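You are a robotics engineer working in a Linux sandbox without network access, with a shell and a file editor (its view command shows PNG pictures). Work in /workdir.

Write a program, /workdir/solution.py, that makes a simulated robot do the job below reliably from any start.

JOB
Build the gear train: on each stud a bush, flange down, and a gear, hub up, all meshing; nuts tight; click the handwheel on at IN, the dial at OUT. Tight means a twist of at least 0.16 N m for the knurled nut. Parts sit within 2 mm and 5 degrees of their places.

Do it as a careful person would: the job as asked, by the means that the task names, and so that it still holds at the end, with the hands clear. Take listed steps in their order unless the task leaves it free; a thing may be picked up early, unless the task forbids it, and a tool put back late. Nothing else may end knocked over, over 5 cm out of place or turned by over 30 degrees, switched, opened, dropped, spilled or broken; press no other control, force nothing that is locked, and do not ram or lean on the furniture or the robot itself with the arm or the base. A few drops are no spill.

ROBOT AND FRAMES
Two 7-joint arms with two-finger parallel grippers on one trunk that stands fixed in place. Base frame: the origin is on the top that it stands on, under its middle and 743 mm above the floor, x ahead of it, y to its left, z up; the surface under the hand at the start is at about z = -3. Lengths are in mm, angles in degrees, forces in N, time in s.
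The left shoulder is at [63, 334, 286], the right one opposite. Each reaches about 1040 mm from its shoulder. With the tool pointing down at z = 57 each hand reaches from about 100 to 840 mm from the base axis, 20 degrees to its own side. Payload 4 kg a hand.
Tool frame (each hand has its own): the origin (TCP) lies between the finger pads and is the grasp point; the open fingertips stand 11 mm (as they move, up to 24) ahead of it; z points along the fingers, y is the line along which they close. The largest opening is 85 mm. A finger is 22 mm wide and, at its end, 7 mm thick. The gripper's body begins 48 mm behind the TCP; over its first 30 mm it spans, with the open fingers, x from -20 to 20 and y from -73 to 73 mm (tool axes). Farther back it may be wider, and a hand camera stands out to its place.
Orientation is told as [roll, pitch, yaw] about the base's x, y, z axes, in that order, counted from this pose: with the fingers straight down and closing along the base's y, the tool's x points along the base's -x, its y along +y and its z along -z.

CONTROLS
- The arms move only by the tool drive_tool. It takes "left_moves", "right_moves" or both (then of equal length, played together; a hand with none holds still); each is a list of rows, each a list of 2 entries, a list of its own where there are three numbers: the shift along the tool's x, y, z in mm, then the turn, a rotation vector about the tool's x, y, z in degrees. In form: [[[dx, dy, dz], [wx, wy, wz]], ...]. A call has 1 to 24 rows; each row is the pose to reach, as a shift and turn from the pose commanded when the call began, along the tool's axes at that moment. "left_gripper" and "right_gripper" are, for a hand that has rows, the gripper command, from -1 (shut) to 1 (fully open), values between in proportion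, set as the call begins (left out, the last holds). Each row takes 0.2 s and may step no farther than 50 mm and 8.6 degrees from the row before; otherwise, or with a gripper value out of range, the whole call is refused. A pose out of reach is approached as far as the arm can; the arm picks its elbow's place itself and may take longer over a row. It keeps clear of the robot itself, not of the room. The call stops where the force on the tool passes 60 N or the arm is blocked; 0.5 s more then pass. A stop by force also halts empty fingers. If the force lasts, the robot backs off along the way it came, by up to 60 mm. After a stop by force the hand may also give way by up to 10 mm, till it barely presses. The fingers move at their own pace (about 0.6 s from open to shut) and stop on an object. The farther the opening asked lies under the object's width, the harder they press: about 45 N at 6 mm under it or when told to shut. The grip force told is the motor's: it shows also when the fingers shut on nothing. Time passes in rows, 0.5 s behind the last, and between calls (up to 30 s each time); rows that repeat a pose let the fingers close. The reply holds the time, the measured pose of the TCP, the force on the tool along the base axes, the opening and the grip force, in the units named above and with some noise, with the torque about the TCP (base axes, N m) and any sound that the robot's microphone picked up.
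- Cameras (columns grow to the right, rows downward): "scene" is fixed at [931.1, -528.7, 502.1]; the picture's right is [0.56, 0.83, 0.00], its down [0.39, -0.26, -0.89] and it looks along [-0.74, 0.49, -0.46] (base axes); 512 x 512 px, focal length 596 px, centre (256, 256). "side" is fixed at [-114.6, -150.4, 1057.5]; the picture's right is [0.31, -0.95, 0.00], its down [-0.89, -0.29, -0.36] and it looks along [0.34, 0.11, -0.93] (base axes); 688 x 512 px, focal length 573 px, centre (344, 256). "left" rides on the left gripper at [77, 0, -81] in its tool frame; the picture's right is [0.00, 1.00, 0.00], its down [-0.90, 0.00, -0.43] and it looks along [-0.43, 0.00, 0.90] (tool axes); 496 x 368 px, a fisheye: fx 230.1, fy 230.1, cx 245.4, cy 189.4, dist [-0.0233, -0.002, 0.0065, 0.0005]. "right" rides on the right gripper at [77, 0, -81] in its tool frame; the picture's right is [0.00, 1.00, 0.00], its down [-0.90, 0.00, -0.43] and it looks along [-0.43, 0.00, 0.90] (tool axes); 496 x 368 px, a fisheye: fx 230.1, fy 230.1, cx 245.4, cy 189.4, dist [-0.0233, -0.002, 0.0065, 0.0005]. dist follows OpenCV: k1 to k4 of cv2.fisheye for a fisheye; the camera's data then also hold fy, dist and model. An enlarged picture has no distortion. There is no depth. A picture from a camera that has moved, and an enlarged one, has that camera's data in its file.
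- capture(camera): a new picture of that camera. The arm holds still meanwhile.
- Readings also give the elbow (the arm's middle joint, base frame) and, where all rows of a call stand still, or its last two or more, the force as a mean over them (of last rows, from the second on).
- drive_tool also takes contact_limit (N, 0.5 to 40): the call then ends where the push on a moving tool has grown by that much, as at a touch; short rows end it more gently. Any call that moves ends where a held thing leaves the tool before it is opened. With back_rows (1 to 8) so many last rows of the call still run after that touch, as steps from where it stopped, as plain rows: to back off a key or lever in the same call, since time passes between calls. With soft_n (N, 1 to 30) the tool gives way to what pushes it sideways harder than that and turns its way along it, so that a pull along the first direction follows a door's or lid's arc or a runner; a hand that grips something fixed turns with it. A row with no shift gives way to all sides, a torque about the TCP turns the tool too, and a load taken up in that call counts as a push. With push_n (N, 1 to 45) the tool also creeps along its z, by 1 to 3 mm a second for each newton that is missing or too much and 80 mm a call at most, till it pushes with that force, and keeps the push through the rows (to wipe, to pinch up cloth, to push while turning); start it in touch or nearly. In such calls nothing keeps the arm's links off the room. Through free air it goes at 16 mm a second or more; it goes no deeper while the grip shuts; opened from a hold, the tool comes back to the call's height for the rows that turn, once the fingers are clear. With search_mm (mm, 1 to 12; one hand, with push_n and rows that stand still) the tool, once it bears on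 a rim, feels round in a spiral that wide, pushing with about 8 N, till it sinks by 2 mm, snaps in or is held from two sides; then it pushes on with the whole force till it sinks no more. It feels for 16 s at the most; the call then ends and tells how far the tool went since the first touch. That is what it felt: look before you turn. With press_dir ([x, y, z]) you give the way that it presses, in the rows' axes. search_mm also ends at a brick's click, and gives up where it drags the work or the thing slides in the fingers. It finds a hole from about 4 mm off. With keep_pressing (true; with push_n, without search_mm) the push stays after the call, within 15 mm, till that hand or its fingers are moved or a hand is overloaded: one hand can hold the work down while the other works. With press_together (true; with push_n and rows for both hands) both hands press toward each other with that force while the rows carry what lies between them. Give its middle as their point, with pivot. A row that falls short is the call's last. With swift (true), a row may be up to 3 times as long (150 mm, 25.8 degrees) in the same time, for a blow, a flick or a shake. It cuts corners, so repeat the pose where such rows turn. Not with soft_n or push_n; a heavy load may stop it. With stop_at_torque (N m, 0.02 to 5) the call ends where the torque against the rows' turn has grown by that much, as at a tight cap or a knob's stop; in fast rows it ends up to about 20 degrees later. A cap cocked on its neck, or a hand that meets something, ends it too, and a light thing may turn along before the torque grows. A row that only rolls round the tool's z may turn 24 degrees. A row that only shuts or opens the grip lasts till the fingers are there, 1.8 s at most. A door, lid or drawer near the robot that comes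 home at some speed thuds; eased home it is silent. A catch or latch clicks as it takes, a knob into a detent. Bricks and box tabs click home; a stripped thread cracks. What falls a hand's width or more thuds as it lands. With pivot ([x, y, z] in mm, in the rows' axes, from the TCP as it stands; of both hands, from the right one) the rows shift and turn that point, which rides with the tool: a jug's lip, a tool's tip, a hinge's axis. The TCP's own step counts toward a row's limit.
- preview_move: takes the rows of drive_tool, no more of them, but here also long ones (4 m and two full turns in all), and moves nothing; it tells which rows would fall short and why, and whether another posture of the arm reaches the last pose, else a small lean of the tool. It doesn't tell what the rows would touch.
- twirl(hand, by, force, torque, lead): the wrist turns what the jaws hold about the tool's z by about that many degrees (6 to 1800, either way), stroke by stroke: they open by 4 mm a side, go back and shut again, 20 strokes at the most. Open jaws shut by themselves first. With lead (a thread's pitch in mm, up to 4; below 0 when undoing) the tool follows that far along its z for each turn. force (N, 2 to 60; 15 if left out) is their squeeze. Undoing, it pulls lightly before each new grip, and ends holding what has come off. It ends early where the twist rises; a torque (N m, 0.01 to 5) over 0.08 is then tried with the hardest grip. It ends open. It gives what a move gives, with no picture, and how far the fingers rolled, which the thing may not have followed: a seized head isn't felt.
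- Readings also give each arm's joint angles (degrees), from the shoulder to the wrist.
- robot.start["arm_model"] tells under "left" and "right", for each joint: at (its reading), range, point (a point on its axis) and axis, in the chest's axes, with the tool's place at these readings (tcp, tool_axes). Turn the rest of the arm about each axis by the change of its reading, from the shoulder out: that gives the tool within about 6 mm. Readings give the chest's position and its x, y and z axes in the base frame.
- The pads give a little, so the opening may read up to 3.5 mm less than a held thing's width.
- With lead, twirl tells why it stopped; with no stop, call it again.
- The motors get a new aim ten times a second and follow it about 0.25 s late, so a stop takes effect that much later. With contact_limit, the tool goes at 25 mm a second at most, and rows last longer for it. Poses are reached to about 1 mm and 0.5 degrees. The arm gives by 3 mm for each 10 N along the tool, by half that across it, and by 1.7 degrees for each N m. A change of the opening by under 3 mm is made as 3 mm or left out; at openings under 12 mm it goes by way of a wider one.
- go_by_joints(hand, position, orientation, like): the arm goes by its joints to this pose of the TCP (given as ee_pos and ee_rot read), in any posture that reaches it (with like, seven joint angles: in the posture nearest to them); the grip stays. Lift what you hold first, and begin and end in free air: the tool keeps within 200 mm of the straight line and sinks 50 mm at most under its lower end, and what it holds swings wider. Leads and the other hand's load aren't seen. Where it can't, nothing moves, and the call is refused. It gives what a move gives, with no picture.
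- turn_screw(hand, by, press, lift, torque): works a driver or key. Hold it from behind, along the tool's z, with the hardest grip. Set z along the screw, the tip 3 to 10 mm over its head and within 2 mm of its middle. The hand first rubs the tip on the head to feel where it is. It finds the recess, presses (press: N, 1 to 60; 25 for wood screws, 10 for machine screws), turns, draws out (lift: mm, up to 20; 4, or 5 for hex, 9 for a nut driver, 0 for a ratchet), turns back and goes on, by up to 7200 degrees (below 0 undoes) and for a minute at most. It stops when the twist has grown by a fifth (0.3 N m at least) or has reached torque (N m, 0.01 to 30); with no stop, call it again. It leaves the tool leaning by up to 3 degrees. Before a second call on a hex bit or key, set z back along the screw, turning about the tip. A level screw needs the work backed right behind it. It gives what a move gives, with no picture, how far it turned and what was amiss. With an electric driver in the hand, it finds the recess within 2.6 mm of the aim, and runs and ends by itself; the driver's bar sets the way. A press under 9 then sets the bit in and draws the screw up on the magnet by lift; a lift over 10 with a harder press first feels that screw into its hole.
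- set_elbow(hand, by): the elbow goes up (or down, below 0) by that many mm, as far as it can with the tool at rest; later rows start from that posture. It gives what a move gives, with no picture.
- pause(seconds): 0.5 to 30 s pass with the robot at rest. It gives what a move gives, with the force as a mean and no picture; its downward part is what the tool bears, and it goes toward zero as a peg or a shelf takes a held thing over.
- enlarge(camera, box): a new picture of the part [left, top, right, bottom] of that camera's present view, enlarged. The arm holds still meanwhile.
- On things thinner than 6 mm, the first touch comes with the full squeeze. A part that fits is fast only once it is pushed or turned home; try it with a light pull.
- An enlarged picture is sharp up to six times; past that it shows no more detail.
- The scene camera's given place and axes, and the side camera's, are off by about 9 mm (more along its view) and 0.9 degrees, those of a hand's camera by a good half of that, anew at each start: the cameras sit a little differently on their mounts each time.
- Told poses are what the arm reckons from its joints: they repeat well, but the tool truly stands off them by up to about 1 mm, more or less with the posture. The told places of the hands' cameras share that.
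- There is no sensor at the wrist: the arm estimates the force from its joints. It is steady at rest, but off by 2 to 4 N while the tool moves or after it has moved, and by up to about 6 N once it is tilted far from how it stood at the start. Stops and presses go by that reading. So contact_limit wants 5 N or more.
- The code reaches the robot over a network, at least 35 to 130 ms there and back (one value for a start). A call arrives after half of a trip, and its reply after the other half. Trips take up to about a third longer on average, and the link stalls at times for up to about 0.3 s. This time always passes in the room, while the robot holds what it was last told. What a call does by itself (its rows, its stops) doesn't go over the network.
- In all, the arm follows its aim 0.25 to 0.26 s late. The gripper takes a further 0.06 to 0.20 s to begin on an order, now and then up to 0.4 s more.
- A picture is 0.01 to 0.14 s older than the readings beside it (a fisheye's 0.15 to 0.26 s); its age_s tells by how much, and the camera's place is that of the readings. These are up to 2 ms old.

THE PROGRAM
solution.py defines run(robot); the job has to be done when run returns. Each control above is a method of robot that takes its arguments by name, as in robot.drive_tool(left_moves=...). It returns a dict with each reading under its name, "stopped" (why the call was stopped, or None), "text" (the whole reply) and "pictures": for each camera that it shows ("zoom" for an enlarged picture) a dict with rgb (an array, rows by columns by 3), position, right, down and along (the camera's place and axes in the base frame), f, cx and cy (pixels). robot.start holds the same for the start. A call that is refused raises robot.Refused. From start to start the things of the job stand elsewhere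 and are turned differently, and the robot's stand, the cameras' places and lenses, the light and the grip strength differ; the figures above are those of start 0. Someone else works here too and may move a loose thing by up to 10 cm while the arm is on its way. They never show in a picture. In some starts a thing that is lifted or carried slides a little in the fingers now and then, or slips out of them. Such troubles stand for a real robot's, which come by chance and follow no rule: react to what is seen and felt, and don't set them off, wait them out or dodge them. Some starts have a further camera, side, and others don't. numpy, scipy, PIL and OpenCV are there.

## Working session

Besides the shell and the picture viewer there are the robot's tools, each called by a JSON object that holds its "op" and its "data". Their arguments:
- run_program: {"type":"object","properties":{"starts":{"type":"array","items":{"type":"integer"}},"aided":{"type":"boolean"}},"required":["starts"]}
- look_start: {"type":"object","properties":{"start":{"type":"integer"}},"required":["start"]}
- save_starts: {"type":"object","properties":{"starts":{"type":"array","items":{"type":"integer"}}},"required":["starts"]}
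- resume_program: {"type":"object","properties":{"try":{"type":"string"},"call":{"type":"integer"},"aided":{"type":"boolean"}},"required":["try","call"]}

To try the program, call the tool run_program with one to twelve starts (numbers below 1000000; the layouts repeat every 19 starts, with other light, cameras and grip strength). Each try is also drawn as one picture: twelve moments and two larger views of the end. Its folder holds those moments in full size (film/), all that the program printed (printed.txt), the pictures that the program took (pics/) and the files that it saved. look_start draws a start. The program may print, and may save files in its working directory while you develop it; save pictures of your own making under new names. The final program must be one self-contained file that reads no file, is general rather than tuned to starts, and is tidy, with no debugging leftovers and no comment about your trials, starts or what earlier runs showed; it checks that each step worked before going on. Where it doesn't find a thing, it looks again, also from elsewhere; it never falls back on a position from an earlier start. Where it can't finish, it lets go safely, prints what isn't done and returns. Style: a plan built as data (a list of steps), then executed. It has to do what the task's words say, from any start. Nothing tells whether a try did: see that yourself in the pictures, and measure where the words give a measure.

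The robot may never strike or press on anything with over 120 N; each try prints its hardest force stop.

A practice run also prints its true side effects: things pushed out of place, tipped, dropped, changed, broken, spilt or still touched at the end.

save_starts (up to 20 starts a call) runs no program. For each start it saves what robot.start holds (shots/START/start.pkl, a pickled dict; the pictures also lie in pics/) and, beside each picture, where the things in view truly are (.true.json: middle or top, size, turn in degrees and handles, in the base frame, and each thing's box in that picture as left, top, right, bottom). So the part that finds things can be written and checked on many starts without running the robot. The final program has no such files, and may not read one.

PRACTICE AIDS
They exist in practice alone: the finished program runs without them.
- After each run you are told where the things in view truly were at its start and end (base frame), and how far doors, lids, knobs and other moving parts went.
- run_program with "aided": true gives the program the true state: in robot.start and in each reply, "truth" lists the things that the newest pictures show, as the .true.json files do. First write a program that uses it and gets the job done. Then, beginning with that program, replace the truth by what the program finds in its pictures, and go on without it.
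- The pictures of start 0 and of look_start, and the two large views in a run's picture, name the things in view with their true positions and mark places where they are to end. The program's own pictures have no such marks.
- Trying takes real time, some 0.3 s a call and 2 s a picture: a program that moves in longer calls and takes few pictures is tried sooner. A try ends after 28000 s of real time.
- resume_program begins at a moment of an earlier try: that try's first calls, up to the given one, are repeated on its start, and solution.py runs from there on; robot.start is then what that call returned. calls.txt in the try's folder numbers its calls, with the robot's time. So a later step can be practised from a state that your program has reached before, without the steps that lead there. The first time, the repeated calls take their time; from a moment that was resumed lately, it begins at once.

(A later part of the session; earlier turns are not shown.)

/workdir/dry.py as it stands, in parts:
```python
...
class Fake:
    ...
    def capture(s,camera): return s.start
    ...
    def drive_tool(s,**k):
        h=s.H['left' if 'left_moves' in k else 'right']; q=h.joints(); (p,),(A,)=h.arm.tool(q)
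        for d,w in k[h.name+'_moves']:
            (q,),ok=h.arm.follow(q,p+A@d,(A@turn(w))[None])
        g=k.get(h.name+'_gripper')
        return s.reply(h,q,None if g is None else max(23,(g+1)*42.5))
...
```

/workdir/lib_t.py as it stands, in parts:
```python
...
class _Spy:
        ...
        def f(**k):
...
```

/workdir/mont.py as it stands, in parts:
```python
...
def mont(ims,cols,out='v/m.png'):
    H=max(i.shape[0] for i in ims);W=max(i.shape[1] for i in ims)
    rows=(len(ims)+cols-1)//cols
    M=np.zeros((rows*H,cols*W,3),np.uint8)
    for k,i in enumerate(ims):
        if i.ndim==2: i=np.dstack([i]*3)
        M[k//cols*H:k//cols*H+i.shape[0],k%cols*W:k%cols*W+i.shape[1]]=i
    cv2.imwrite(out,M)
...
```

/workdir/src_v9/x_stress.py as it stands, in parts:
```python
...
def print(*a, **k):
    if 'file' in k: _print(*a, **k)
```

{"op": "run_program", "data": {"starts": [252,253,254,256,257,258,259,260,261]}}

```text
start 252: the program ran to its end; ended at 2130 s after 1097 calls; force stops 0; side effects: none; picture: runs/049_start252/film.png
truly, at the start (base frame, mm): gear bush middle [378.0, 593.0, 4.0], turned -12.0 degrees; smallest train gear middle [104.0, 96.0, 2.0], turned 112.0 degrees; gear bush middle [465.0, 354.0, 4.0], turned 32.0 degrees; large train gear middle [97.0, -127.0, 2.0], turned -48.0 degrees; gear bush middle [508.0, 432.0, 4.0], turned 143.0 degrees; small train gear middle [193.0, 500.0, 2.0], turned 133.0 degrees; gear bush middle [17.0, 91.0, 4.0], turned 45.0 degrees; largest train gear middle [201.0, 400.0, 2.0], turned 106.0 degrees; gear bush middle [405.0, -96.0, 4.0], turned 165.0 degrees; medium train gear middle [343.0, -121.0, 2.0], turned 12.0 degrees; knurled nut middle [355.0, 528.0, -1.0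], turned 124.0 degrees; knurled nut middle [405.0, -39.0, -1.0], turned 94.0 degrees; knurled nut middle [469.0, 190.0, -1.0], turned 16.0 degrees; handwheel middle [394.0, 447.0, 13.0], turned -38.0 degrees; dial middle [152.0, -256.0, 1.0], turned 74.0 degrees; pen pot middle [563.0, 715.0, 40.0], turned -89.0 degrees
truly, at the end (base frame, mm): gear bush middle [245.0, 83.0, 28.0], turned -116.0 degrees; smallest train gear middle [244.0, 262.0, 29.0], turned 114.0 degrees; gear bush middle [263.0, 222.0, 28.0], turned 11.0 degrees; large train gear middle [263.0, 223.0, 29.0], turned 35.0 degrees; gear bush middle [266.0, 135.0, 28.0], turned 58.0 degrees; small train gear middle [239.0, 180.0, 29.0], turned 65.0 degrees; gear bush middle [243.0, 262.0, 28.0], turned 25.0 degrees; largest train gear middle [266.0, 135.0, 29.0], turned 129.0 degrees; gear bush middle [238.0, 180.0, 28.0], turned -155.0 degrees; medium train gear middle [245.0, 82.0, 29.0], turned -48.0 degrees; knurled nut middle [265.0, 135.0, 48.0], turned 36.0 degrees; knurled nut middle [239.0, 180.0, 48.0], turned 94.0 degrees; knurled nut middle [262.0, 222.0, 48.0], turned 48.0 degrees; handwheel middle [244.0, 262.0, 55.0], turned -53.0 degrees; dial middle [245.0, 82.0, 44.0], turned -16.0 degrees
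gear in mesh on stud 3: the small gear is not in the fingers any more
The nut bears 0.27 N m.
The nut bears 0.34 N m.
The nut bears 0.33 N m.
dial clicked on at OUT: the dial does not go over stud 5
dial clicked on at OUT: the dial does not go over stud 5
The gear train is built.

start 253: the program ran to its end; ended at 2401 s after 1205 calls; force stops 1, the hardest at 60 N; side effects: none; picture: runs/049_start253/film.png
truly, at the start (base frame, mm): gear bush middle [635.0, 179.0, 6.0], turned -135.0 degrees; smallest train gear middle [172.0, -31.0, 4.0], turned -80.0 degrees; gear bush middle [569.0, -96.0, 6.0], turned -139.0 degrees; large train gear middle [214.0, -173.0, 4.0], turned 166.0 degrees; gear bush middle [219.0, -97.0, 6.0], turned 111.0 degrees; small train gear middle [721.0, 88.0, 4.0], turned 159.0 degrees; gear bush middle [274.0, 109.0, 6.0], turned -48.0 degrees; largest train gear middle [694.0, -241.0, 4.0], turned 89.0 degrees; gear bush middle [-2.0, -148.0, 6.0], turned -5.0 degrees; medium train gear middle [304.0, -151.0, 4.0], turned -158.0 degrees; knurled nut middle [363.0, 127.0, 2.0], turned -90.0 degrees; knurled nut middle [688.0, -86.0, 2.0], turned 166.0 degrees; knurled nut middle [90.0, -65.0, 2.0], turned 132.0 degrees; handwheel middle [421.0, 186.0, 15.0], turned -113.0 degrees; dial middle [200.0, -310.0, 4.0], turned -79.0 degrees
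truly, at the end (base frame, mm): smallest train gear middle [484.0, 30.0, 31.0], turned -37.0 degrees; gear bush middle [401.0, 26.0, 30.0], turned -165.0 degrees; large train gear middle [446.0, 6.0, 31.0], turned -177.0 degrees; gear bush middle [446.0, 7.0, 30.0], turned 145.0 degrees; small train gear middle [401.0, 26.0, 31.0], turned 53.0 degrees; gear bush middle [483.0, 31.0, 30.0], turned -69.0 degrees; largest train gear middle [359.0, -5.0, 31.0], turned 146.0 degrees; gear bush middle [305.0, 9.0, 30.0], turned 123.0 degrees; medium train gear middle [305.0, 9.0, 31.0], turned -175.0 degrees; knurled nut middle [445.0, 7.0, 50.0], turned -147.0 degrees; knurled nut middle [401.0, 26.0, 50.0], turned 165.0 degrees; knurled nut middle [359.0, -5.0, 50.0], turned 60.0 degrees; handwheel middle [484.0, 30.0, 58.0], turned -143.0 degrees; dial middle [305.0, 9.0, 46.0], turned -4.0 degrees
bush on stud 5: the bush is not in the fingers any more
The nut bears 0.32 N m.
The nut bears 0.31 N m.
nut tight on stud 4: the nut is not in the fingers any more
nut tight on stud 4: no clear way to put the nut down
The nut bears 0.26 N m.
The gear train is built.

start 254: the program ran to its end; ended at 1661 s after 917 calls; force stops 0; side effects: none; picture: runs/049_start254/film.png
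truly, at the start (base frame, mm): gear bush middle [176.0, 353.0, 5.0], turned 139.0 degrees; smallest train gear middle [166.0, -113.0, 3.0], turned 27.0 degrees; gear bush middle [109.0, 405.0, 5.0], turned 11.0 degrees; large train gear middle [326.0, 107.0, 3.0], turned 79.0 degrees; gear bush middle [107.0, -61.0, 5.0], turned -95.0 degrees; small train gear middle [-57.0, 325.0, 3.0], turned -117.0 degrees; gear bush middle [60.0, -165.0, 5.0], turned 50.0 degrees; largest train gear middle [404.0, 524.0, 3.0], turned -128.0 degrees; gear bush middle [259.0, 71.0, 5.0], turned 37.0 degrees; medium train gear middle [264.0, -137.0, 3.0], turned 136.0 degrees; knurled nut middle [404.0, 282.0, 1.0], turned 124.0 degrees; knurled nut middle [177.0, 413.0, 1.0], turned -87.0 degrees; knurled nut middle [351.0, -58.0, 1.0], turned -19.0 degrees; handwheel middle [273.0, 326.0, 14.0], turned -55.0 degrees; dial middle [-10.0, -137.0, 3.0], turned -75.0 degrees; calculator middle [408.0, -426.0, 3.0], turned -106.0 degrees
truly, at the end (base frame, mm): gear bush middle [154.0, 130.0, 29.0], turned 128.0 degrees; smallest train gear middle [167.0, 211.0, 30.0], turned 98.0 degrees; gear bush middle [175.0, 82.0, 29.0], turned 41.0 degrees; large train gear middle [182.0, 170.0, 30.0], turned 60.0 degrees; gear bush middle [182.0, 169.0, 29.0], turned -111.0 degrees; small train gear middle [154.0, 131.0, 30.0], turned 164.0 degrees; gear bush middle [149.0, 33.0, 29.0], turned 50.0 degrees; largest train gear middle [175.0, 82.0, 30.0], turned 78.0 degrees; gear bush middle [167.0, 211.0, 29.0], turned 62.0 degrees; medium train gear middle [149.0, 32.0, 30.0], turned -145.0 degrees; knurled nut middle [153.0, 130.0, 49.0], turned -176.0 degrees; knurled nut middle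 [175.0, 82.0, 49.0], turned -86.0 degrees; knurled nut middle [182.0, 169.0, 49.0], turned 58.0 degrees; handwheel middle [167.0, 211.0, 56.0], turned -9.0 degrees; dial middle [149.0, 32.0, 45.0], turned -62.0 degrees
The nut bears 0.34 N m.
The nut bears 0.31 N m.
The nut bears 0.33 N m.
The gear train is built.

start 256: the program ran to its end; ended at 1682 s after 885 calls; force stops 0; side effects: none; picture: runs/049_start256/film.png
truly, at the start (base frame, mm): gear bush middle [36.0, -202.0, 10.0], turned 55.0 degrees; smallest train gear middle [208.0, -239.0, 8.0], turned 176.0 degrees; gear bush middle [466.0, 73.0, 10.0], turned 19.0 degrees; large train gear middle [323.0, -410.0, 8.0], turned 60.0 degrees; gear bush middle [502.0, -222.0, 10.0], turned 150.0 degrees; small train gear middle [132.0, -180.0, 8.0], turned 129.0 degrees; gear bush middle [607.0, -241.0, 10.0], turned 75.0 degrees; largest train gear middle [196.0, 161.0, 8.0], turned 0.0 degrees; gear bush middle [316.0, -264.0, 10.0], turned 96.0 degrees; medium train gear middle [451.0, -326.0, 8.0], turned -146.0 degrees; knurled nut middle [420.0, -6.0, 6.0], turned 20.0 degrees; knurled nut middle [142.0, -16.0, 6.0], turned 137.0 degrees; knurled nut middle [457.0, -124.0, 6.0], turned 170.0 degrees; handwheel middle [2.0, 212.0, 19.0], turned 55.0 degrees; dial middle [510.0, -70.0, 8.0], turned -112.0 degrees
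truly, at the end (base frame, mm): gear bush middle [298.0, -130.0, 34.0], turned 69.0 degrees; smallest train gear middle [247.0, -67.0, 35.0], turned -163.0 degrees; gear bush middle [349.0, -146.0, 34.0], turned -11.0 degrees; large train gear middle [288.0, -83.0, 35.0], turned 145.0 degrees; gear bush middle [288.0, -83.0, 34.0], turned -179.0 degrees; small train gear middle [298.0, -130.0, 35.0], turned -110.0 degrees; gear bush middle [369.0, -199.0, 34.0], turned 90.0 degrees; largest train gear middle [349.0, -146.0, 35.0], turned -31.0 degrees; gear bush middle [247.0, -67.0, 34.0], turned 100.0 degrees; medium train gear middle [369.0, -199.0, 35.0], turned -112.0 degrees; knurled nut middle [299.0, -130.0, 54.0], turned -40.0 degrees; knurled nut middle [349.0, -146.0, 54.0], turned 77.0 degrees; knurled nut middle [288.0, -83.0, 54.0], turned -140.0 degrees; handwheel middle [247.0, -67.0, 61.0], turned 24.0 degrees; dial middle [369.0, -199.0, 50.0], turned -112.0 degrees
bush on stud 3: the bush is not between the fingers
The nut bears 0.35 N m.
The nut bears 0.31 N m.
The nut bears 0.27 N m.
The gear train is built.

start 257: the program ran to its end; ended at 2022 s after 1024 calls; force stops 0; side effects: none; picture: runs/049_start257/film.png
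truly, at the start (base frame, mm): gear bush middle [541.0, 364.0, 9.0], turned 74.0 degrees; smallest train gear middle [244.0, -157.0, 7.0], turned -9.0 degrees; gear bush middle [558.0, 118.0, 9.0], turned 56.0 degrees; large train gear middle [62.0, -179.0, 7.0], turned -88.0 degrees; gear bush middle [544.0, 302.0, 9.0], turned -119.0 degrees; small train gear middle [367.0, 417.0, 7.0], turned 176.0 degrees; gear bush middle [135.0, 95.0, 9.0], turned 48.0 degrees; largest train gear middle [634.0, 523.0, 7.0], turned 4.0 degrees; gear bush middle [495.0, 146.0, 9.0], turned 23.0 degrees; medium train gear middle [222.0, 252.0, 7.0], turned -32.0 degrees; knurled nut middle [405.0, -76.0, 5.0], turned -168.0 degrees; knurled nut middle [387.0, -122.0, 5.0], turned -10.0 degrees; knurled nut middle [204.0, 185.0, 5.0], turned 115.0 degrees; handwheel middle [621.0, 82.0, 18.0], turned 29.0 degrees; dial middle [293.0, -111.0, 7.0], turned 41.0 degrees
truly, at the end (base frame, mm): gear bush middle [300.0, 88.0, 33.0], turned 16.0 degrees; smallest train gear middle [411.0, 230.0, 34.0], turned 64.0 degrees; gear bush middle [401.0, 186.0, 33.0], turned 50.0 degrees; large train gear middle [401.0, 186.0, 34.0], turned -1.0 degrees; gear bush middle [349.0, 116.0, 33.0], turned -160.0 degrees; small train gear middle [356.0, 168.0, 34.0], turned 117.0 degrees; gear bush middle [356.0, 168.0, 33.0], turned 41.0 degrees; largest train gear middle [349.0, 116.0, 34.0], turned -34.0 degrees; gear bush middle [411.0, 229.0, 33.0], turned 33.0 degrees; medium train gear middle [300.0, 88.0, 34.0], turned -14.0 degrees; knurled nut middle [356.0, 168.0, 53.0], turned 26.0 degrees; knurled nut middle [349.0, 116.0, 53.0], turned 7.0 degrees; knurled nut middle [401.0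, 186.0, 53.0], turned 111.0 degrees; handwheel middle [411.0, 230.0, 60.0], turned 16.0 degrees; dial middle [300.0, 88.0, 49.0], turned 41.0 degrees
The nut bears 0.31 N m.
nut tight on stud 3: the nut is not in the fingers any more
nut tight on stud 3: the nut is not in the fingers any more
The nut bears 0.34 N m.
The nut bears 0.29 N m.
The gear train is built.

start 258: the program ran to its end; ended at 1889 s after 994 calls; force stops 0; side effects: none; picture: runs/049_start258/film.png
truly, at the start (base frame, mm): gear bush middle [224.0, -59.0, 8.0], turned -66.0 degrees; smallest train gear middle [546.0, -139.0, 6.0], turned -15.0 degrees; gear bush middle [227.0, 184.0, 8.0], turned -107.0 degrees; large train gear middle [446.0, -190.0, 6.0], turned -127.0 degrees; gear bush middle [371.0, 120.0, 8.0], turned -35.0 degrees; small train gear middle [105.0, -16.0, 6.0], turned 109.0 degrees; gear bush middle [642.0, -208.0, 8.0], turned 97.0 degrees; largest train gear middle [43.0, -112.0, 6.0], turned 112.0 degrees; gear bush middle [395.0, -88.0, 8.0], turned 13.0 degrees; medium train gear middle [588.0, 292.0, 6.0], turned -116.0 degrees; knurled nut middle [88.0, 81.0, 4.0], turned 170.0 degrees; knurled nut middle [518.0, 143.0, 4.0], turned 175.0 degrees; knurled nut middle [571.0, 99.0, 4.0], turned -146.0 degrees; handwheel middle [94.0, 180.0, 17.0], turned -85.0 degrees; dial middle [629.0, 107.0, 6.0], turned 166.0 degrees
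truly, at the end (base frame, mm): gear bush middle [346.0, 26.0, 32.0], turned -42.0 degrees; smallest train gear middle [306.0, 7.0, 33.0], turned -16.0 degrees; gear bush middle [433.0, 27.0, 32.0], turned -139.0 degrees; large train gear middle [347.0, 26.0, 33.0], turned -111.0 degrees; gear bush middle [306.0, 7.0, 32.0], turned -81.0 degrees; small train gear middle [388.0, 1.0, 33.0], turned 53.0 degrees; gear bush middle [485.0, 5.0, 32.0], turned 125.0 degrees; largest train gear middle [434.0, 26.0, 33.0], turned -138.0 degrees; gear bush middle [388.0, 1.0, 32.0], turned 53.0 degrees; medium train gear middle [486.0, 5.0, 33.0], turned 154.0 degrees; knurled nut middle [434.0, 27.0, 52.0], turned 110.0 degrees; knurled nut middle [346.0, 25.0, 52.0], turned 157.0 degrees; knurled nut middle [388.0, 1.0, 52.0], turned 169.0 degrees; handwheel middle [306.0, 7.0, 59.0], turned -115.0 degrees; dial middle [486.0, 5.0, 48.0], turned 91.0 degrees
bush on stud 1: the bush is not in the fingers any more
gear in mesh on stud 5: the medium gear is not in the fingers any more
The nut bears 0.31 N m.
The nut bears 0.30 N m.
The nut bears 0.29 N m.
The gear train is built.

start 259: the program ran to its end; ended at 1490 s after 807 calls; force stops 0; side effects: none; picture: runs/049_start259/film.png
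truly, at the start (base frame, mm): gear bush middle [44.0, 194.0, 4.0], turned -7.0 degrees; smallest train gear middle [430.0, -460.0, 2.0], turned 78.0 degrees; gear bush middle [120.0, 165.0, 4.0], turned -120.0 degrees; large train gear middle [452.0, -347.0, 2.0], turned 128.0 degrees; gear bush middle [227.0, 150.0, 4.0], turned -165.0 degrees; small train gear middle [103.0, 93.0, 2.0], turned -147.0 degrees; gear bush middle [555.0, -287.0, 4.0], turned -178.0 degrees; largest train gear middle [256.0, 270.0, 2.0], turned 116.0 degrees; gear bush middle [595.0, -85.0, 4.0], turned -147.0 degrees; medium train gear middle [415.0, -36.0, 2.0], turned 123.0 degrees; knurled nut middle [248.0, 67.0, -1.0], turned -66.0 degrees; knurled nut middle [92.0, -71.0, -1.0], turned 80.0 degrees; knurled nut middle [496.0, -256.0, -1.0], turned 103.0 degrees; handwheel middle [12.0, -167.0, 13.0], turned -33.0 degrees; dial middle [514.0, -98.0, 1.0], turned -140.0 degrees
truly, at the end (base frame, mm): gear bush middle [348.0, -199.0, 28.0], turned -97.0 degrees; smallest train gear middle [228.0, -65.0, 29.0], turned -172.0 degrees; gear bush middle [329.0, -145.0, 27.0], turned -165.0 degrees; large train gear middle [268.0, -82.0, 29.0], turned 171.0 degrees; gear bush middle [227.0, -66.0, 28.0], turned -144.0 degrees; small train gear middle [279.0, -129.0, 29.0], turned -147.0 degrees; gear bush middle [268.0, -82.0, 27.0], turned -136.0 degrees; largest train gear middle [329.0, -145.0, 29.0], turned 114.0 degrees; gear bush middle [279.0, -130.0, 27.0], turned -129.0 degrees; medium train gear middle [349.0, -199.0, 29.0], turned 128.0 degrees; knurled nut middle [268.0, -82.0, 48.0], turned -82.0 degrees; knurled nut middle [279.0, -130.0, 48.0], turned 36.0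 degrees; knurled nut middle [329.0, -146.0, 48.0], turned 117.0 degrees; handwheel middle [228.0, -65.0, 55.0], turned 42.0 degrees; dial middle [349.0, -199.0, 43.0], turned -154.0 degrees
The nut bears 0.33 N m.
The nut bears 0.34 N m.
The nut bears 0.35 N m.
The gear train is built.

start 260: the program ran to its end; ended at 1779 s after 918 calls; force stops 0; side effects: none; picture: runs/049_start260/film.png
truly, at the start (base frame, mm): gear bush middle [458.0, 228.0, 11.0], turned -97.0 degrees; smallest train gear middle [200.0, 63.0, 9.0], turned 79.0 degrees; gear bush middle [254.0, 324.0, 11.0], turned 165.0 degrees; large train gear middle [461.0, -100.0, 9.0], turned -155.0 degrees; gear bush middle [396.0, 531.0, 11.0], turned -73.0 degrees; small train gear middle [240.0, 171.0, 9.0], turned -65.0 degrees; gear bush middle [580.0, -164.0, 11.0], turned -78.0 degrees; largest train gear middle [372.0, 399.0, 9.0], turned 173.0 degrees; gear bush middle [287.0, -153.0, 11.0], turned -9.0 degrees; medium train gear middle [134.0, -135.0, 9.0], turned 134.0 degrees; knurled nut middle [335.0, 469.0, 6.0], turned -19.0 degrees; knurled nut middle [566.0, 155.0, 6.0], turned -132.0 degrees; knurled nut middle [275.0, -49.0, 6.0], turned -108.0 degrees; handwheel middle [587.0, 404.0, 20.0], turned 162.0 degrees; dial middle [516.0, 52.0, 8.0], turned 87.0 degrees; calculator middle [667.0, -366.0, 8.0], turned -98.0 degrees
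truly, at the end (base frame, mm): gear bush middle [342.0, 233.0, 35.0], turned -103.0 degrees; smallest train gear middle [342.0, 234.0, 36.0], turned 159.0 degrees; gear bush middle [363.0, 194.0, 34.0], turned 152.0 degrees; large train gear middle [363.0, 194.0, 36.0], turned -156.0 degrees; gear bush middle [348.0, 53.0, 35.0], turned -149.0 degrees; small train gear middle [340.0, 152.0, 36.0], turned -168.0 degrees; gear bush middle [368.0, 107.0, 34.0], turned -49.0 degrees; largest train gear middle [368.0, 106.0, 36.0], turned 131.0 degrees; gear bush middle [340.0, 151.0, 34.0], turned -1.0 degrees; medium train gear middle [348.0, 53.0, 36.0], turned 132.0 degrees; knurled nut middle [368.0, 107.0, 55.0], turned -90.0 degrees; knurled nut middle [340.0, 151.0, 55.0], turned -176.0 degrees; knurled nut middle [363.0, 194.0, 55.0], turned -93.0 degrees; handwheel middle [342.0, 234.0, 62.0], turned 132.0 degrees; dial middle [348.0, 53.0, 50.0], turned 67.0 degrees
gear in mesh on stud 1: the smallest gear is not in the fingers any more
gear in mesh on stud 1: the smallest gear is not where it was
The nut bears 0.29 N m.
The nut bears 0.24 N m.
The nut bears 0.28 N m.
The gear train is built.

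start 261: the program ran to its end; ended at 1589 s after 903 calls; force stops 0; side effects: none; picture: runs/049_start261/film.png
truly, at the start (base frame, mm): gear bush middle [250.0, 363.0, 12.0], turned -118.0 degrees; smallest train gear middle [108.0, -97.0, 10.0], turned 178.0 degrees; gear bush middle [631.0, 122.0, 12.0], turned -169.0 degrees; large train gear middle [117.0, 133.0, 10.0], turned -4.0 degrees; gear bush middle [596.0, 397.0, 12.0], turned -6.0 degrees; small train gear middle [556.0, 58.0, 10.0], turned -124.0 degrees; gear bush middle [344.0, -196.0, 12.0], turned 44.0 degrees; largest train gear middle [627.0, 317.0, 10.0], turned -49.0 degrees; gear bush middle [243.0, -66.0, 12.0], turned -121.0 degrees; medium train gear middle [419.0, -138.0, 10.0], turned -143.0 degrees; knurled nut middle [312.0, -145.0, 7.0], turned 74.0 degrees; knurled nut middle [312.0, -75.0, 7.0], turned 34.0 degrees; knurled nut middle [278.0, -12.0, 7.0], turned -28.0 degrees; handwheel middle [447.0, 417.0, 21.0], turned -62.0 degrees; dial middle [138.0, -10.0, 9.0], turned -16.0 degrees
truly, at the end (base frame, mm): gear bush middle [415.0, 232.0, 36.0], turned -138.0 degrees; smallest train gear middle [416.0, 232.0, 37.0], turned -66.0 degrees; gear bush middle [357.0, 175.0, 36.0], turned 156.0 degrees; large train gear middle [403.0, 189.0, 37.0], turned -46.0 degrees; gear bush middle [346.0, 123.0, 36.0], turned -65.0 degrees; small train gear middle [357.0, 175.0, 37.0], turned -154.0 degrees; gear bush middle [295.0, 98.0, 36.0], turned 45.0 degrees; largest train gear middle [346.0, 123.0, 37.0], turned -28.0 degrees; gear bush middle [403.0, 189.0, 36.0], turned -76.0 degrees; medium train gear middle [295.0, 98.0, 37.0], turned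 -148.0 degrees; knurled nut middle [346.0, 123.0, 56.0], turned 76.0 degrees; knurled nut middle [356.0, 174.0, 56.0], turned 21.0 degrees; knurled nut middle [403.0, 189.0, 56.0], turned -13.0 degrees; handwheel middle [416.0, 232.0, 63.0], turned -87.0 degrees; dial middle [295.0, 98.0, 51.0], turned -31.0 degrees
The nut bears 0.34 N m.
The nut bears 0.35 N m.
The nut bears 0.35 N m.
The gear train is built.
```

```bash
cd /workdir; cat runs/049_start253/printed.txt; grep -v "^[0-9]* [0-9.]* s [a-z_]*$" runs/049_start253/calls.txt | head; ls runs/049_start253/pics | wc -l; ls runs/049_start253/pics | grep png | tr '\n' ' ' | cut -c1-3000; echo; sed -n 900,1097p runs/049_start252/calls.txt | awk '{printf "%s:%s:%s ", $1,int($2),substr($4,1,2)}'; echo; ls runs/049_start252/pics | grep png | tail -n 30 | tr '\n' ' '; cat mont.py
```

```text
bush on stud 5: the bush is not in the fingers any more
The nut bears 0.32 N m.
The nut bears 0.31 N m.
nut tight on stud 4: the nut is not in the fingers any more
nut tight on stud 4: no clear way to put the nut down
The nut bears 0.26 N m.
The gear train is built.
518
000_left.png 000_right.png 000_scene.png 000_side.png 001_scene.png 002_right.png 003_left.png 004_side.png 008_zoom.png 009_left.png 010_zoom.png 011_zoom.png 012_zoom.png 013_zoom.png 014_zoom.png 018_left.png 019_zoom.png 020_zoom.png 021_zoom.png 022_zoom.png 023_zoom.png 034_left.png 035_zoom.png 036_zoom.png 037_zoom.png 038_zoom.png 044_left.png 045_zoom.png 046_zoom.png 047_zoom.png 048_zoom.png 049_zoom.png 055_left.png 056_zoom.png 057_zoom.png 058_zoom.png 059_zoom.png 060_zoom.png 065_left.png 066_zoom.png 067_zoom.png 068_zoom.png 069_zoom.png 070_zoom.png 074_left.png 075_zoom.png 076_zoom.png 077_zoom.png 078_zoom.png 079_zoom.png 084_left.png 085_zoom.png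 086_zoom.png 087_zoom.png 088_zoom.png 089_zoom.png 096_zoom.png 097_right.png 098_zoom.png 099_zoom.png 1001_zoom.png 100_zoom.png 1011_zoom.png 101_zoom.png 1029_right.png 102_zoom.png 1030_zoom.png 1031_zoom.png 1034_zoom.png 1038_zoom.png 1047_zoom.png 1055_zoom.png 1062_zoom.png 106_right.png 107_zoom.png 108_zoom.png 109_zoom.png 110_zoom.png 111_zoom.png 1137_zoom.png 1142_zoom.png 1149_zoom.png 118_right.png 119_zoom.png 1204_zoom.png 120_zoom.png 1210_zoom.png 1215_zoom.png 121_zoom.png 1223_zoom.png 122_zoom.png 1234_zoom.png 1247_zoom.png 1252_zoom.png 1259_zoom.png 1269_zoom.png 129_right.png 130_zoom.png 131_zoom.png 132_zoom.png 133_zoom.png 134_zoom.png 141_right.png 142_zoom.png 143_zoom.png 144_zoom.png 145_zoom.png 146_zoom.png 152_right.png 153_zoom.png 154_zoom.png 155_zoom.png 156_zoom.png 157_zoom.png 161_right.png 162_zoom.png 163_zoom.png 164_zoom.png 165_zoom.png 166_zoom.png 169_right.png 170_zoom.png 171_zoom.png 172_zoom.png 173_zoom.png 174_zoom.png 178_right.png 179_zoom.png 180_zoom.png 181_zoom.png 182_zoom.png 183_zoom.png 184_zoom.png 185_zoom.png 186_zoom.png 187_zoom.png 188_zoom.png 189_zoom.png 190_zoom.png 191_zoom.png 192_zoom.png 193_zoom.png 194_zoom.png 195_zoom.png 196_zoom.png 211_left.png 212_zoom.png 213_zoom.png 214_zoom.png 215_zoom.png 216_zoom.png 217_zoom.png 218_zoom.png 219_zoom.png 220_zoom.png 221_zoom.png 222_zoom.png 223_zoom.png 224_zoom.png 225_zoom.png 226_zoom.png 227_zoom.png 228_zoom.png 243_zoom.png 248_zoom.png 256_zoom.png 264_zoom.png 281_zoom.png 287_zoom.png 294_zoom.png 303_zoom.png 309_zoom.png 315_zoom.png 322_zoom.png 331_zoom.png 337_zoom.png 342_zoom.png 350_zoom.png 358_zoom.png 366_zoom.png 371_zoom.png 377_left.png 378_zoom.png 379_zoom.png 380_zoom.png 381_zoom.png 382_zoom.png 384_zoom.png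 385_zoom.png 386_zoom.png 387_zoom.png 388_zoom.png 389_zoom.png 390_zoom.png 391_zoom.png 397_zoom.png 404_zoom.png 408_zoom.png 414_zoom.png 427_zoom.png 454_left.png 455_zoom.png 456_zoom.png 457_zoom.png 458_zoom.png 469_zoom.png 473_zoom.png 484_zoom.png 494_zoom.png 499_zoom.png 505_zoom.png 512_zoom.png 520_zoom.png 534_zoom.png 539_zoom.png 546_zoom.png 569_zoom.png 576_zoom.png 581_zoom.png 590_zoom.png 612_zoom.png 618_zoom.png 623_zoom.png 631_zoom.png 660_zoom.png 671_zoom.png 676_zoom.png 685_zoom.png 

900:1615:dr 901:1676:tw 902:1677:dr 903:1747:tw 904:1747:dr 905:1795:tw 906:1795:dr 907:1796:dr 908:1797:dr 909:1798:dr 910:1799:dr 911:1800:dr 912:1801:dr 913:1801:dr 914:1802:dr 915:1803:dr 916:1804:dr 917:1805:dr 918:1806:dr 919:1806:dr 920:1807:dr 921:1808:dr 922:1809:dr 923:1810:dr 924:1811:dr 925:1811:dr 926:1812:dr 927:1813:dr 928:1814:dr 929:1815:dr 930:1816:dr 931:1817:dr 932:1818:dr 933:1819:dr 934:1820:dr 935:1821:dr 936:1822:dr 937:1823:pa 938:1823:en 939:1824:dr 940:1828:go 941:1828:pr 942:1829:dr 943:1830:pa 944:1830:en 945:1832:dr 946:1835:dr 947:1836:dr 948:1838:pa 949:1838:en 950:1839:dr 951:1840:dr 952:1846:go 953:1847:go 954:1849:go 955:1849:pr 956:1851:dr 957:1856:dr 958:1857:dr 959:1858:dr 960:1860:dr 961:1865:go 962:1868:go 963:1871:go 964:1874:go 965:1875:go 966:1880:go 967:1881:pr 968:1882:dr 969:1883:pa 970:1883:en 971:1884:dr 972:1887:dr 973:1889:dr 974:1890:pa 975:1890:en 976:1892:dr 977:1893:dr 978:1898:go 979:1901:go 980:1903:go 981:1904:go 982:1905:pr 983:1906:dr 984:1907:pa 985:1907:en 986:1909:dr 987:1911:dr 988:1912:dr 989:1913:dr 990:1914:dr 991:1915:dr 992:1916:dr 993:1917:dr 994:1918:dr 995:1919:dr 996:1921:dr 997:1922:dr 998:1923:pa 999:1924:en 1000:1925:dr 1001:1930:go 1002:1934:go 1003:1938:go 1004:1942:go 1005:1946:go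 1006:1955:go 1007:1955:pr 1008:1956:dr 1009:1957:pa 1010:1957:en 1011:1959:dr 1012:1962:dr 1013:1963:dr 1014:1965:pa 1015:1965:en 1016:1966:dr 1017:1967:dr 1018:1968:go 1019:1973:go 1020:1973:pr 1021:1975:dr 1022:1976:pa 1023:1976:en 1024:1977:dr 1025:1979:dr 1026:1992:dr 1027:1994:dr 1028:2001:dr 1029:2003:dr 1030:2004:dr 1031:2011:go 1032:2011:pr 1033:2012:dr 1034:2018:dr 1035:2019:dr 1036:2020:dr 1037:2021:dr 1038:2025:go 1039:2025:pr 1040:2027:dr 1041:2028:pa 1042:2028:en 1043:2029:dr 1044:2032:dr 1045:2034:dr 1046:2035:pa 1047:2035:en 1048:2037:dr 1049:2038:dr 1050:2048:go 1051:2048:pr 1052:2049:dr 1053:2050:pa 1054:2051:en 1055:2052:dr 1056:2054:dr 1057:2062:dr 1058:2064:dr 1059:2070:dr 1060:2071:dr 1061:2073:dr 1062:2080:go 1063:2080:pr 1064:2081:dr 1065:2087:dr 1066:2088:dr 1067:2089:dr 1068:2091:dr 1069:2094:go 1070:2094:pr 1071:2095:dr 1072:2096:pa 1073:2097:en 1074:2098:dr 1075:2101:dr 1076:2103:dr 1077:2104:pa 1078:2104:en 1079:2105:dr 1080:2107:dr 1081:2113:go 1082:2114:pr 1083:2115:dr 1084:2116:pa 1085:2116:en 1086:2117:dr 1087:2120:dr 1088:2121:dr 1089:2122:dr 1090:2123:dr 1091:2124:dr 1092:2125:dr 1093:2126:dr 1094:2127:dr 1095:2128:pa 1096:2129:en 1097:2130:dr 
621_zoom.png 630_zoom.png 634_zoom.png 637_zoom.png 647_zoom.png 653_zoom.png 662_zoom.png 684_zoom.png 692_zoom.png 697_zoom.png 715_zoom.png 721_zoom.png 728_zoom.png 749_zoom.png 755_zoom.png 760_zoom.png 770_zoom.png 795_zoom.png 801_zoom.png 806_zoom.png 814_zoom.png 870_zoom.png 876_zoom.png 881_zoom.png 888_zoom.png 932_zoom.png 939_zoom.png 944_zoom.png 955_zoom.png 999_zoom.png import sys,pickle,cv2,numpy as np
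def load(f):
    if f.endswith('.pkl'): return pickle.load(open(f,'rb'))['pic']['rgb'][:,:,::-1]
    return cv2.imread(f)
def mont(ims,cols,out='v/m.png'):
    H=max(i.shape[0] for i in ims);W=max(i.shape[1] for i in ims)
    rows=(len(ims)+cols-1)//cols
    M=np.zeros((rows*H,cols*W,3),np.uint8)
    for k,i in enumerate(ims):
        if i.ndim==2: i=np.dstack([i]*3)
        M[k//cols*H:k//cols*H+i.shape[0],k%cols*W:k%cols*W+i.shape[1]]=i
    cv2.imwrite(out,M)
if __name__=='__main__':
    mont([load(f) for f in sys.argv[2:]],int(sys.argv[1]))
```

View /workdir/runs/049_start253/film.png

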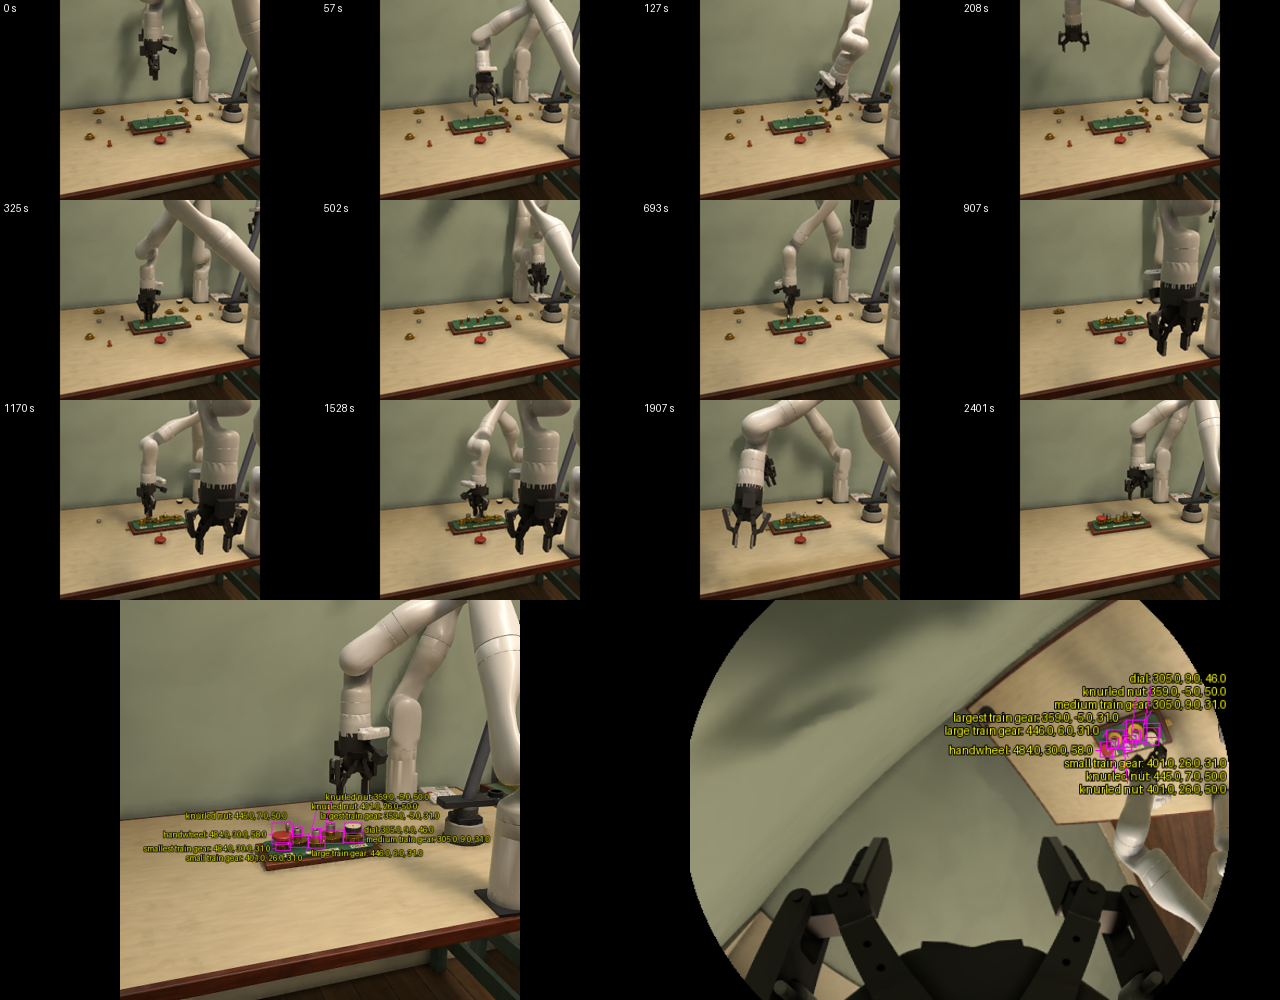

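```bash
cd /workdir && cmp solution.py final_v4.py && python - <<'E'
import glob,re,cv2,numpy as np
from mont import mont
def L(r): return sorted(glob.glob(f'runs/{r}/pics/*.png'),key=lambda f:int(f.split('/')[-1].split('_')[0]))
def im(f,s=300):
    i=cv2.resize(cv2.imread(f),(s,s),interpolation=cv2.INTER_AREA); cv2.putText(i,f.split('/')[-1][:-4],(4,16),0,.5,(0,255,255)); return i
mont([im(f) for f in L('049_start252')[-12:]],4,'v/m252.png')
F=[f for f in L('049_start253') if 600<int(f.split('/')[-1].split('_')[0])<700]
mont([im(f,250) for f in F[:8]],4,'v/m253.png')
E
```

```text
(no output)
```

View /workdir/v/m252.png

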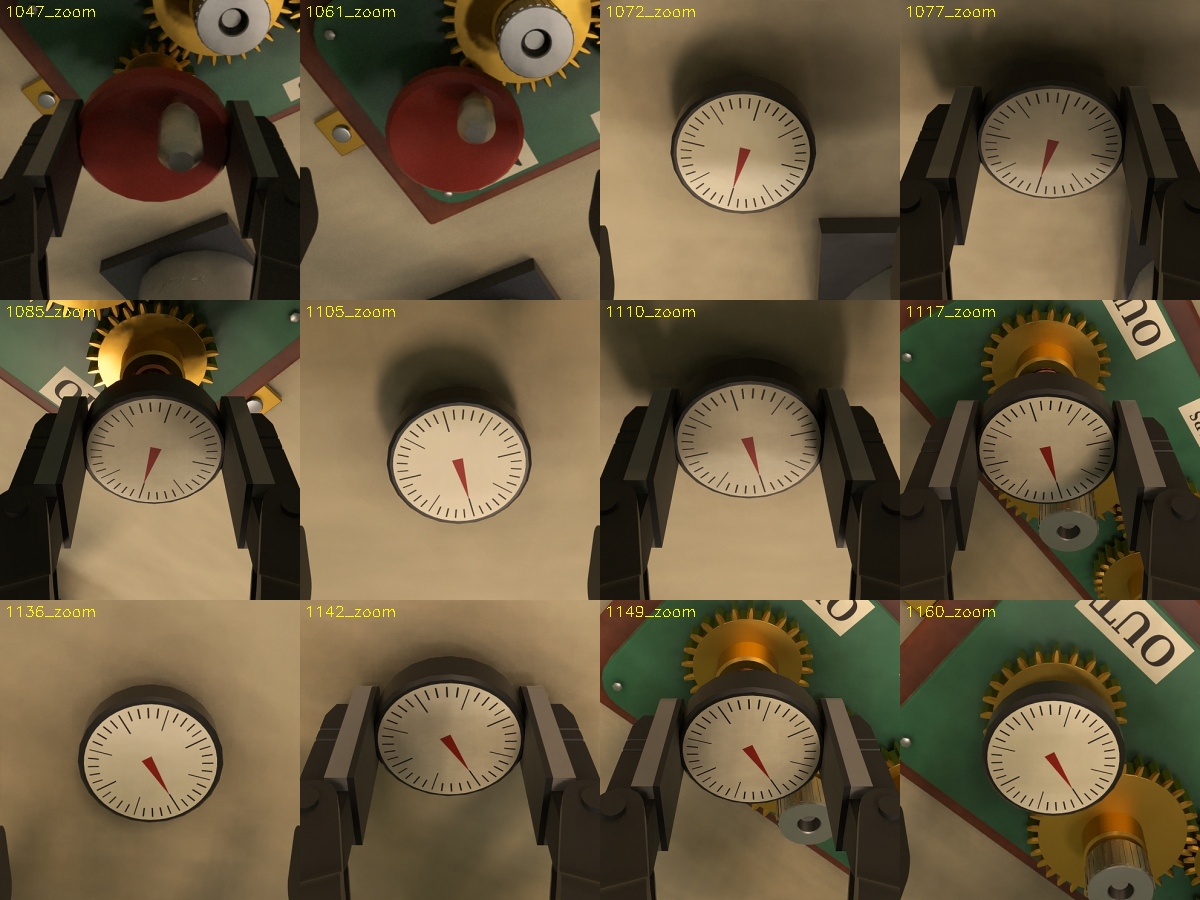

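View /workdir/v/m253.png

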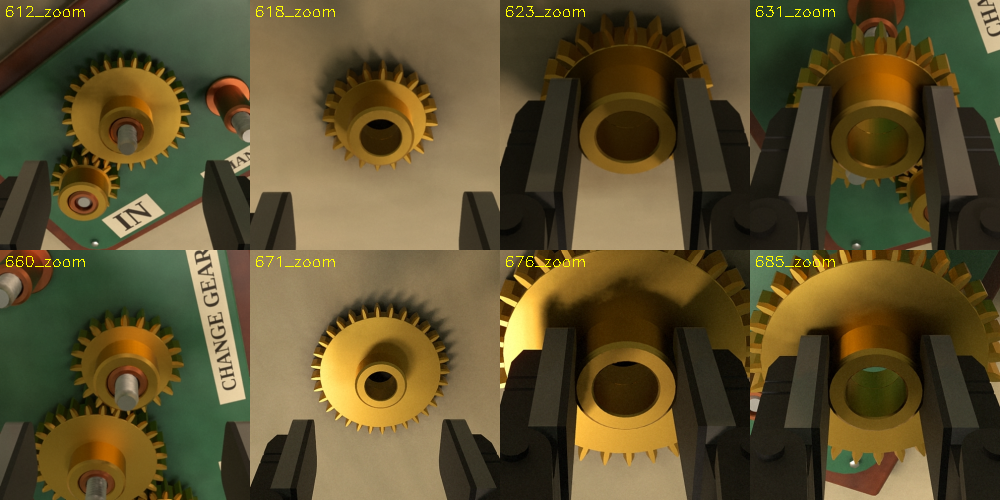

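```bash
cd /workdir && python - <<'E'
L=[l.split() for l in open('runs/049_start253/calls.txt') if l[0].isdigit()]
out=[];p=0
for n,t,_,c in L:
    t=float(t); 
    if int(n)>215: out.append(f"{c[:2]}{t-p:.1f}" if c!='enlarge' else f"\n[{n}]E")
    p=t
s=' '.join(out).replace('dr','')
import re
s=re.sub(r'(\n\[\d+\]E )+(?=\n)','',s); s=re.sub(r'pa\S+ |pr\S+ ','',s); s=re.sub(r'go\S+ ','G',s)
print(s)
E
cat > exp_dial.py <<'E'
import numpy as np
def run(robot):
    s=robot.start; h=min(('left','right'),key=lambda h:s[h+'_ee_pos'][2])
    def show(tag,o):
        p=np.array(o[h+'_ee_pos'])
        print(tag,h,o[h+'_ee_pos'],o[h+'_ee_rot'],o[h+'_contact_force'],o[h+'_width'],o.get('heard'),o.get('stopped'),[(t['name'][-8:],t['centre'],t['foot_top_z'],t['tilt']) for t in o.get('truth',[]) if np.linalg.norm((p-t['centre'])[:2])<15 and 'bush' not in t['name']])
    show('start',s); show('cap',robot.capture(camera=h))
    for k in range(6):
        o=robot.drive_tool(**{h+'_moves':[[[0,0,2],[0,0,0]]]}); show('push',o)
        if o.get('heard'): break
E
cp exp_dial.py solution.py
```

```text
[216]E 1.0 3.0 1.1 
[221]E 1.2 1.2 G1.2 
[228]E 1.2 4.7 0.8 1.1 1.0 1.0 
[236]E 1.2 GGGGGGGGGG1.6 
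[251]E 1.1 2.8 1.1 
[256]E 1.2 1.1 G1.1 
[263]E 1.1 5.4 0.7 1.0 1.1 1.0 
[271]E 1.3 G1.2 
[277]E 1.0 3.0 1.1 
[282]E 1.9 1.2 G1.1 
[289]E 1.2 5.4 0.7 1.0 1.0 1.1 
[297]E 1.2 G1.2 
[303]E 1.0 3.0 1.1 
[308]E 1.2 1.2 G1.0 
[315]E 1.2 5.3 0.8 1.1 1.0 1.1 
[323]E 1.2 GG1.3 
[330]E 1.3 3.0 1.1 
[335]E 1.2 1.1 1.2 Gca0.1 
[354]E GGGG
[360]E GGGG
[366]E GG
[370]E GGG
[375]E GGGGGGGG1.2 
[387]E 0.8 2.7 1.2 2.7 2.8 0.7 0.8 GGGGGGGGG1.1 5.5 1.1 1.0 2.3 Gca0.1 
[416]E GGGGGGGG
[426]E GG
[430]E GGGGGGGG
[440]E GGGGGGG
[449]E G1.3 
[454]E 1.4 2.7 1.2 
[459]E 1.2 1.3 G1.1 
[466]E 1.2 4.8 0.8 0.9 1.0 1.1 
[474]E 1.4 GGGGGGGG1.9 
[487]E 1.4 2.8 1.4 
[492]E 1.4 1.3 G2.0 
[499]E 1.1 3.4 0.9 1.0 0.9 1.0 0.9 1.0 1.0 0.9 1.0 0.7 0.8 0.8 0.9 0.8 0.7 1.0 0.9 1.0 
[521]E 1.2 GG1.1 
[528]E 1.3 3.0 1.1 
[533]E 1.4 1.3 GGG1.0 
[542]E 0.8 1.1 4.6 1.0 0.9 1.0 0.9 1.0 1.0 0.9 1.0 0.7 0.8 0.9 0.8 0.9 1.0 1.1 1.1 
[563]E 1.2 G1.1 
[569]E 1.3 2.9 1.0 
[574]E 1.3 1.1 GG1.0 
[582]E 0.8 1.1 4.0 17.1 1.9 0.9 1.0 0.9 1.0 0.7 0.8 0.7 0.8 0.9 0.8 0.9 1.0 0.9 0.8 0.8 0.9 0.8 0.7 1.0 0.9 1.2 
[610]E 1.2 GGGGG1.9 
[620]E 1.2 2.9 1.5 
[625]E 1.2 1.2 GGG1.2 
[634]E 0.8 1.1 4.6 1.0 0.9 1.0 0.9 1.0 0.9 1.0 0.9 0.8 1.0 1.1 0.7 0.8 0.9 1.0 1.2 
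[655]E 1.5 GGGGGGGGG1.4 
[669]E 1.3 2.9 1.2 
[674]E 1.2 1.1 GG1.2 
[682]E 0.8 1.1 2.6 0.9 1.0 0.9 1.0 0.7 0.9 1.0 0.7 1.0 0.9 0.8 0.7 1.0 0.8 0.9 0.8 0.7 0.8 0.7 1.0 0.9 1.5 1.0 0.9 1.0 1.0 0.9 0.8 0.7 1.0 0.7 0.8 1.1 1.0 1.0 
[722]E 1.3 GGGGGGG1.1 
[734]E 1.3 2.7 1.2 
[739]E 1.5 1.1 G1.0 
[746]E 1.2 2.5 6.6 1.7 1.1 0.8 tw61.6 0.8 tw70.1 0.9 tw47.5 0.8 0.8 0.7 0.8 0.7 0.8 0.7 0.8 0.7 0.8 0.8 0.7 0.8 0.7 0.8 0.7 0.8 0.7 0.8 0.7 0.8 1.1 0.8 0.7 0.8 0.7 0.8 0.7 0.8 0.8 0.9 0.8 1.0 1.1 
[793]E 1.0 G1.3 
[799]E 1.3 2.8 1.6 
[804]E 1.2 1.2 G1.0 
[811]E 1.2 2.9 1.1 0.8 tw61.2 0.7 tw70.2 0.8 tw49.3 0.7 0.8 0.7 0.8 0.8 0.7 0.8 0.7 0.8 0.7 0.8 0.7 0.8 0.7 0.8 0.7 0.9 0.8 0.7 0.8 0.8 1.1 0.8 0.7 0.8 0.7 0.8 0.7 0.8 0.7 0.8 0.7 0.8 0.7 0.8 0.7 0.8 0.8 1.1 0.8 1.1 0.9 
[864]E 1.0 GGGGGGGG1.1 
[877]E 1.4 2.8 1.6 
[882]E 2.1 1.2 1.3 0.7 GGGGca0.1 
[904]E GGGGG
[911]E GG
[915]E GGGGGGGGGGGG
[929]E GGGGGGGGG
[940]E GGGGGG1.5 
[950]E 0.8 2.9 1.2 1.2 2.9 0.8 1.5 G1.2 5.1 1.6 0.9 1.0 Gca0.1 
[969]E G
[972]E GG
[976]E GGGGGGG
[985]E GGGGGG
[993]E GG1.5 
[999]E 0.8 3.0 1.2 2.4 2.9 0.8 0.9 GGGGGGGGGGGGGGGGGGGGGGGGGGGGGGGGGGGGGGGG1.3 5.2 1.1 1.0 1.6 GGGGG1.2 
[1061]E 1.1 3.0 1.9 
[1066]E 1.2 1.1 G0.9 
[1073]E 0.9 2.7 1.0 0.7 tw62.4 0.8 tw69.2 0.7 tw37.8 0.7 0.8 0.7 0.8 0.7 0.8 0.8 0.7 0.8 0.7 0.8 0.7 0.8 0.7 0.8 0.8 0.7 0.8 0.7 0.8 0.7 1.0 0.7 0.8 0.8 0.7 0.8 0.7 0.8 0.8 0.7 0.8 0.7 0.8 0.7 0.8 0.7 0.8 1.0 0.7 1.1 1.2 
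[1126]E 1.0 G1.2 
[1132]E 1.2 2.8 1.8 
[1137]E 1.4 1.2 GG1.2 
[1145]E 1.2 2.3 1.0 0.9 1.0 0.7 1.2 1.0 1.1 
[1156]E 1.0 GGGGGGGG1.2 
[1169]E 1.4 3.0 1.8 
[1174]E 1.4 1.1 G1.1 
[1181]E 1.2 2.4 0.9 1.0 0.8 0.9 1.0 1.1 
[1191]E 1.0
```

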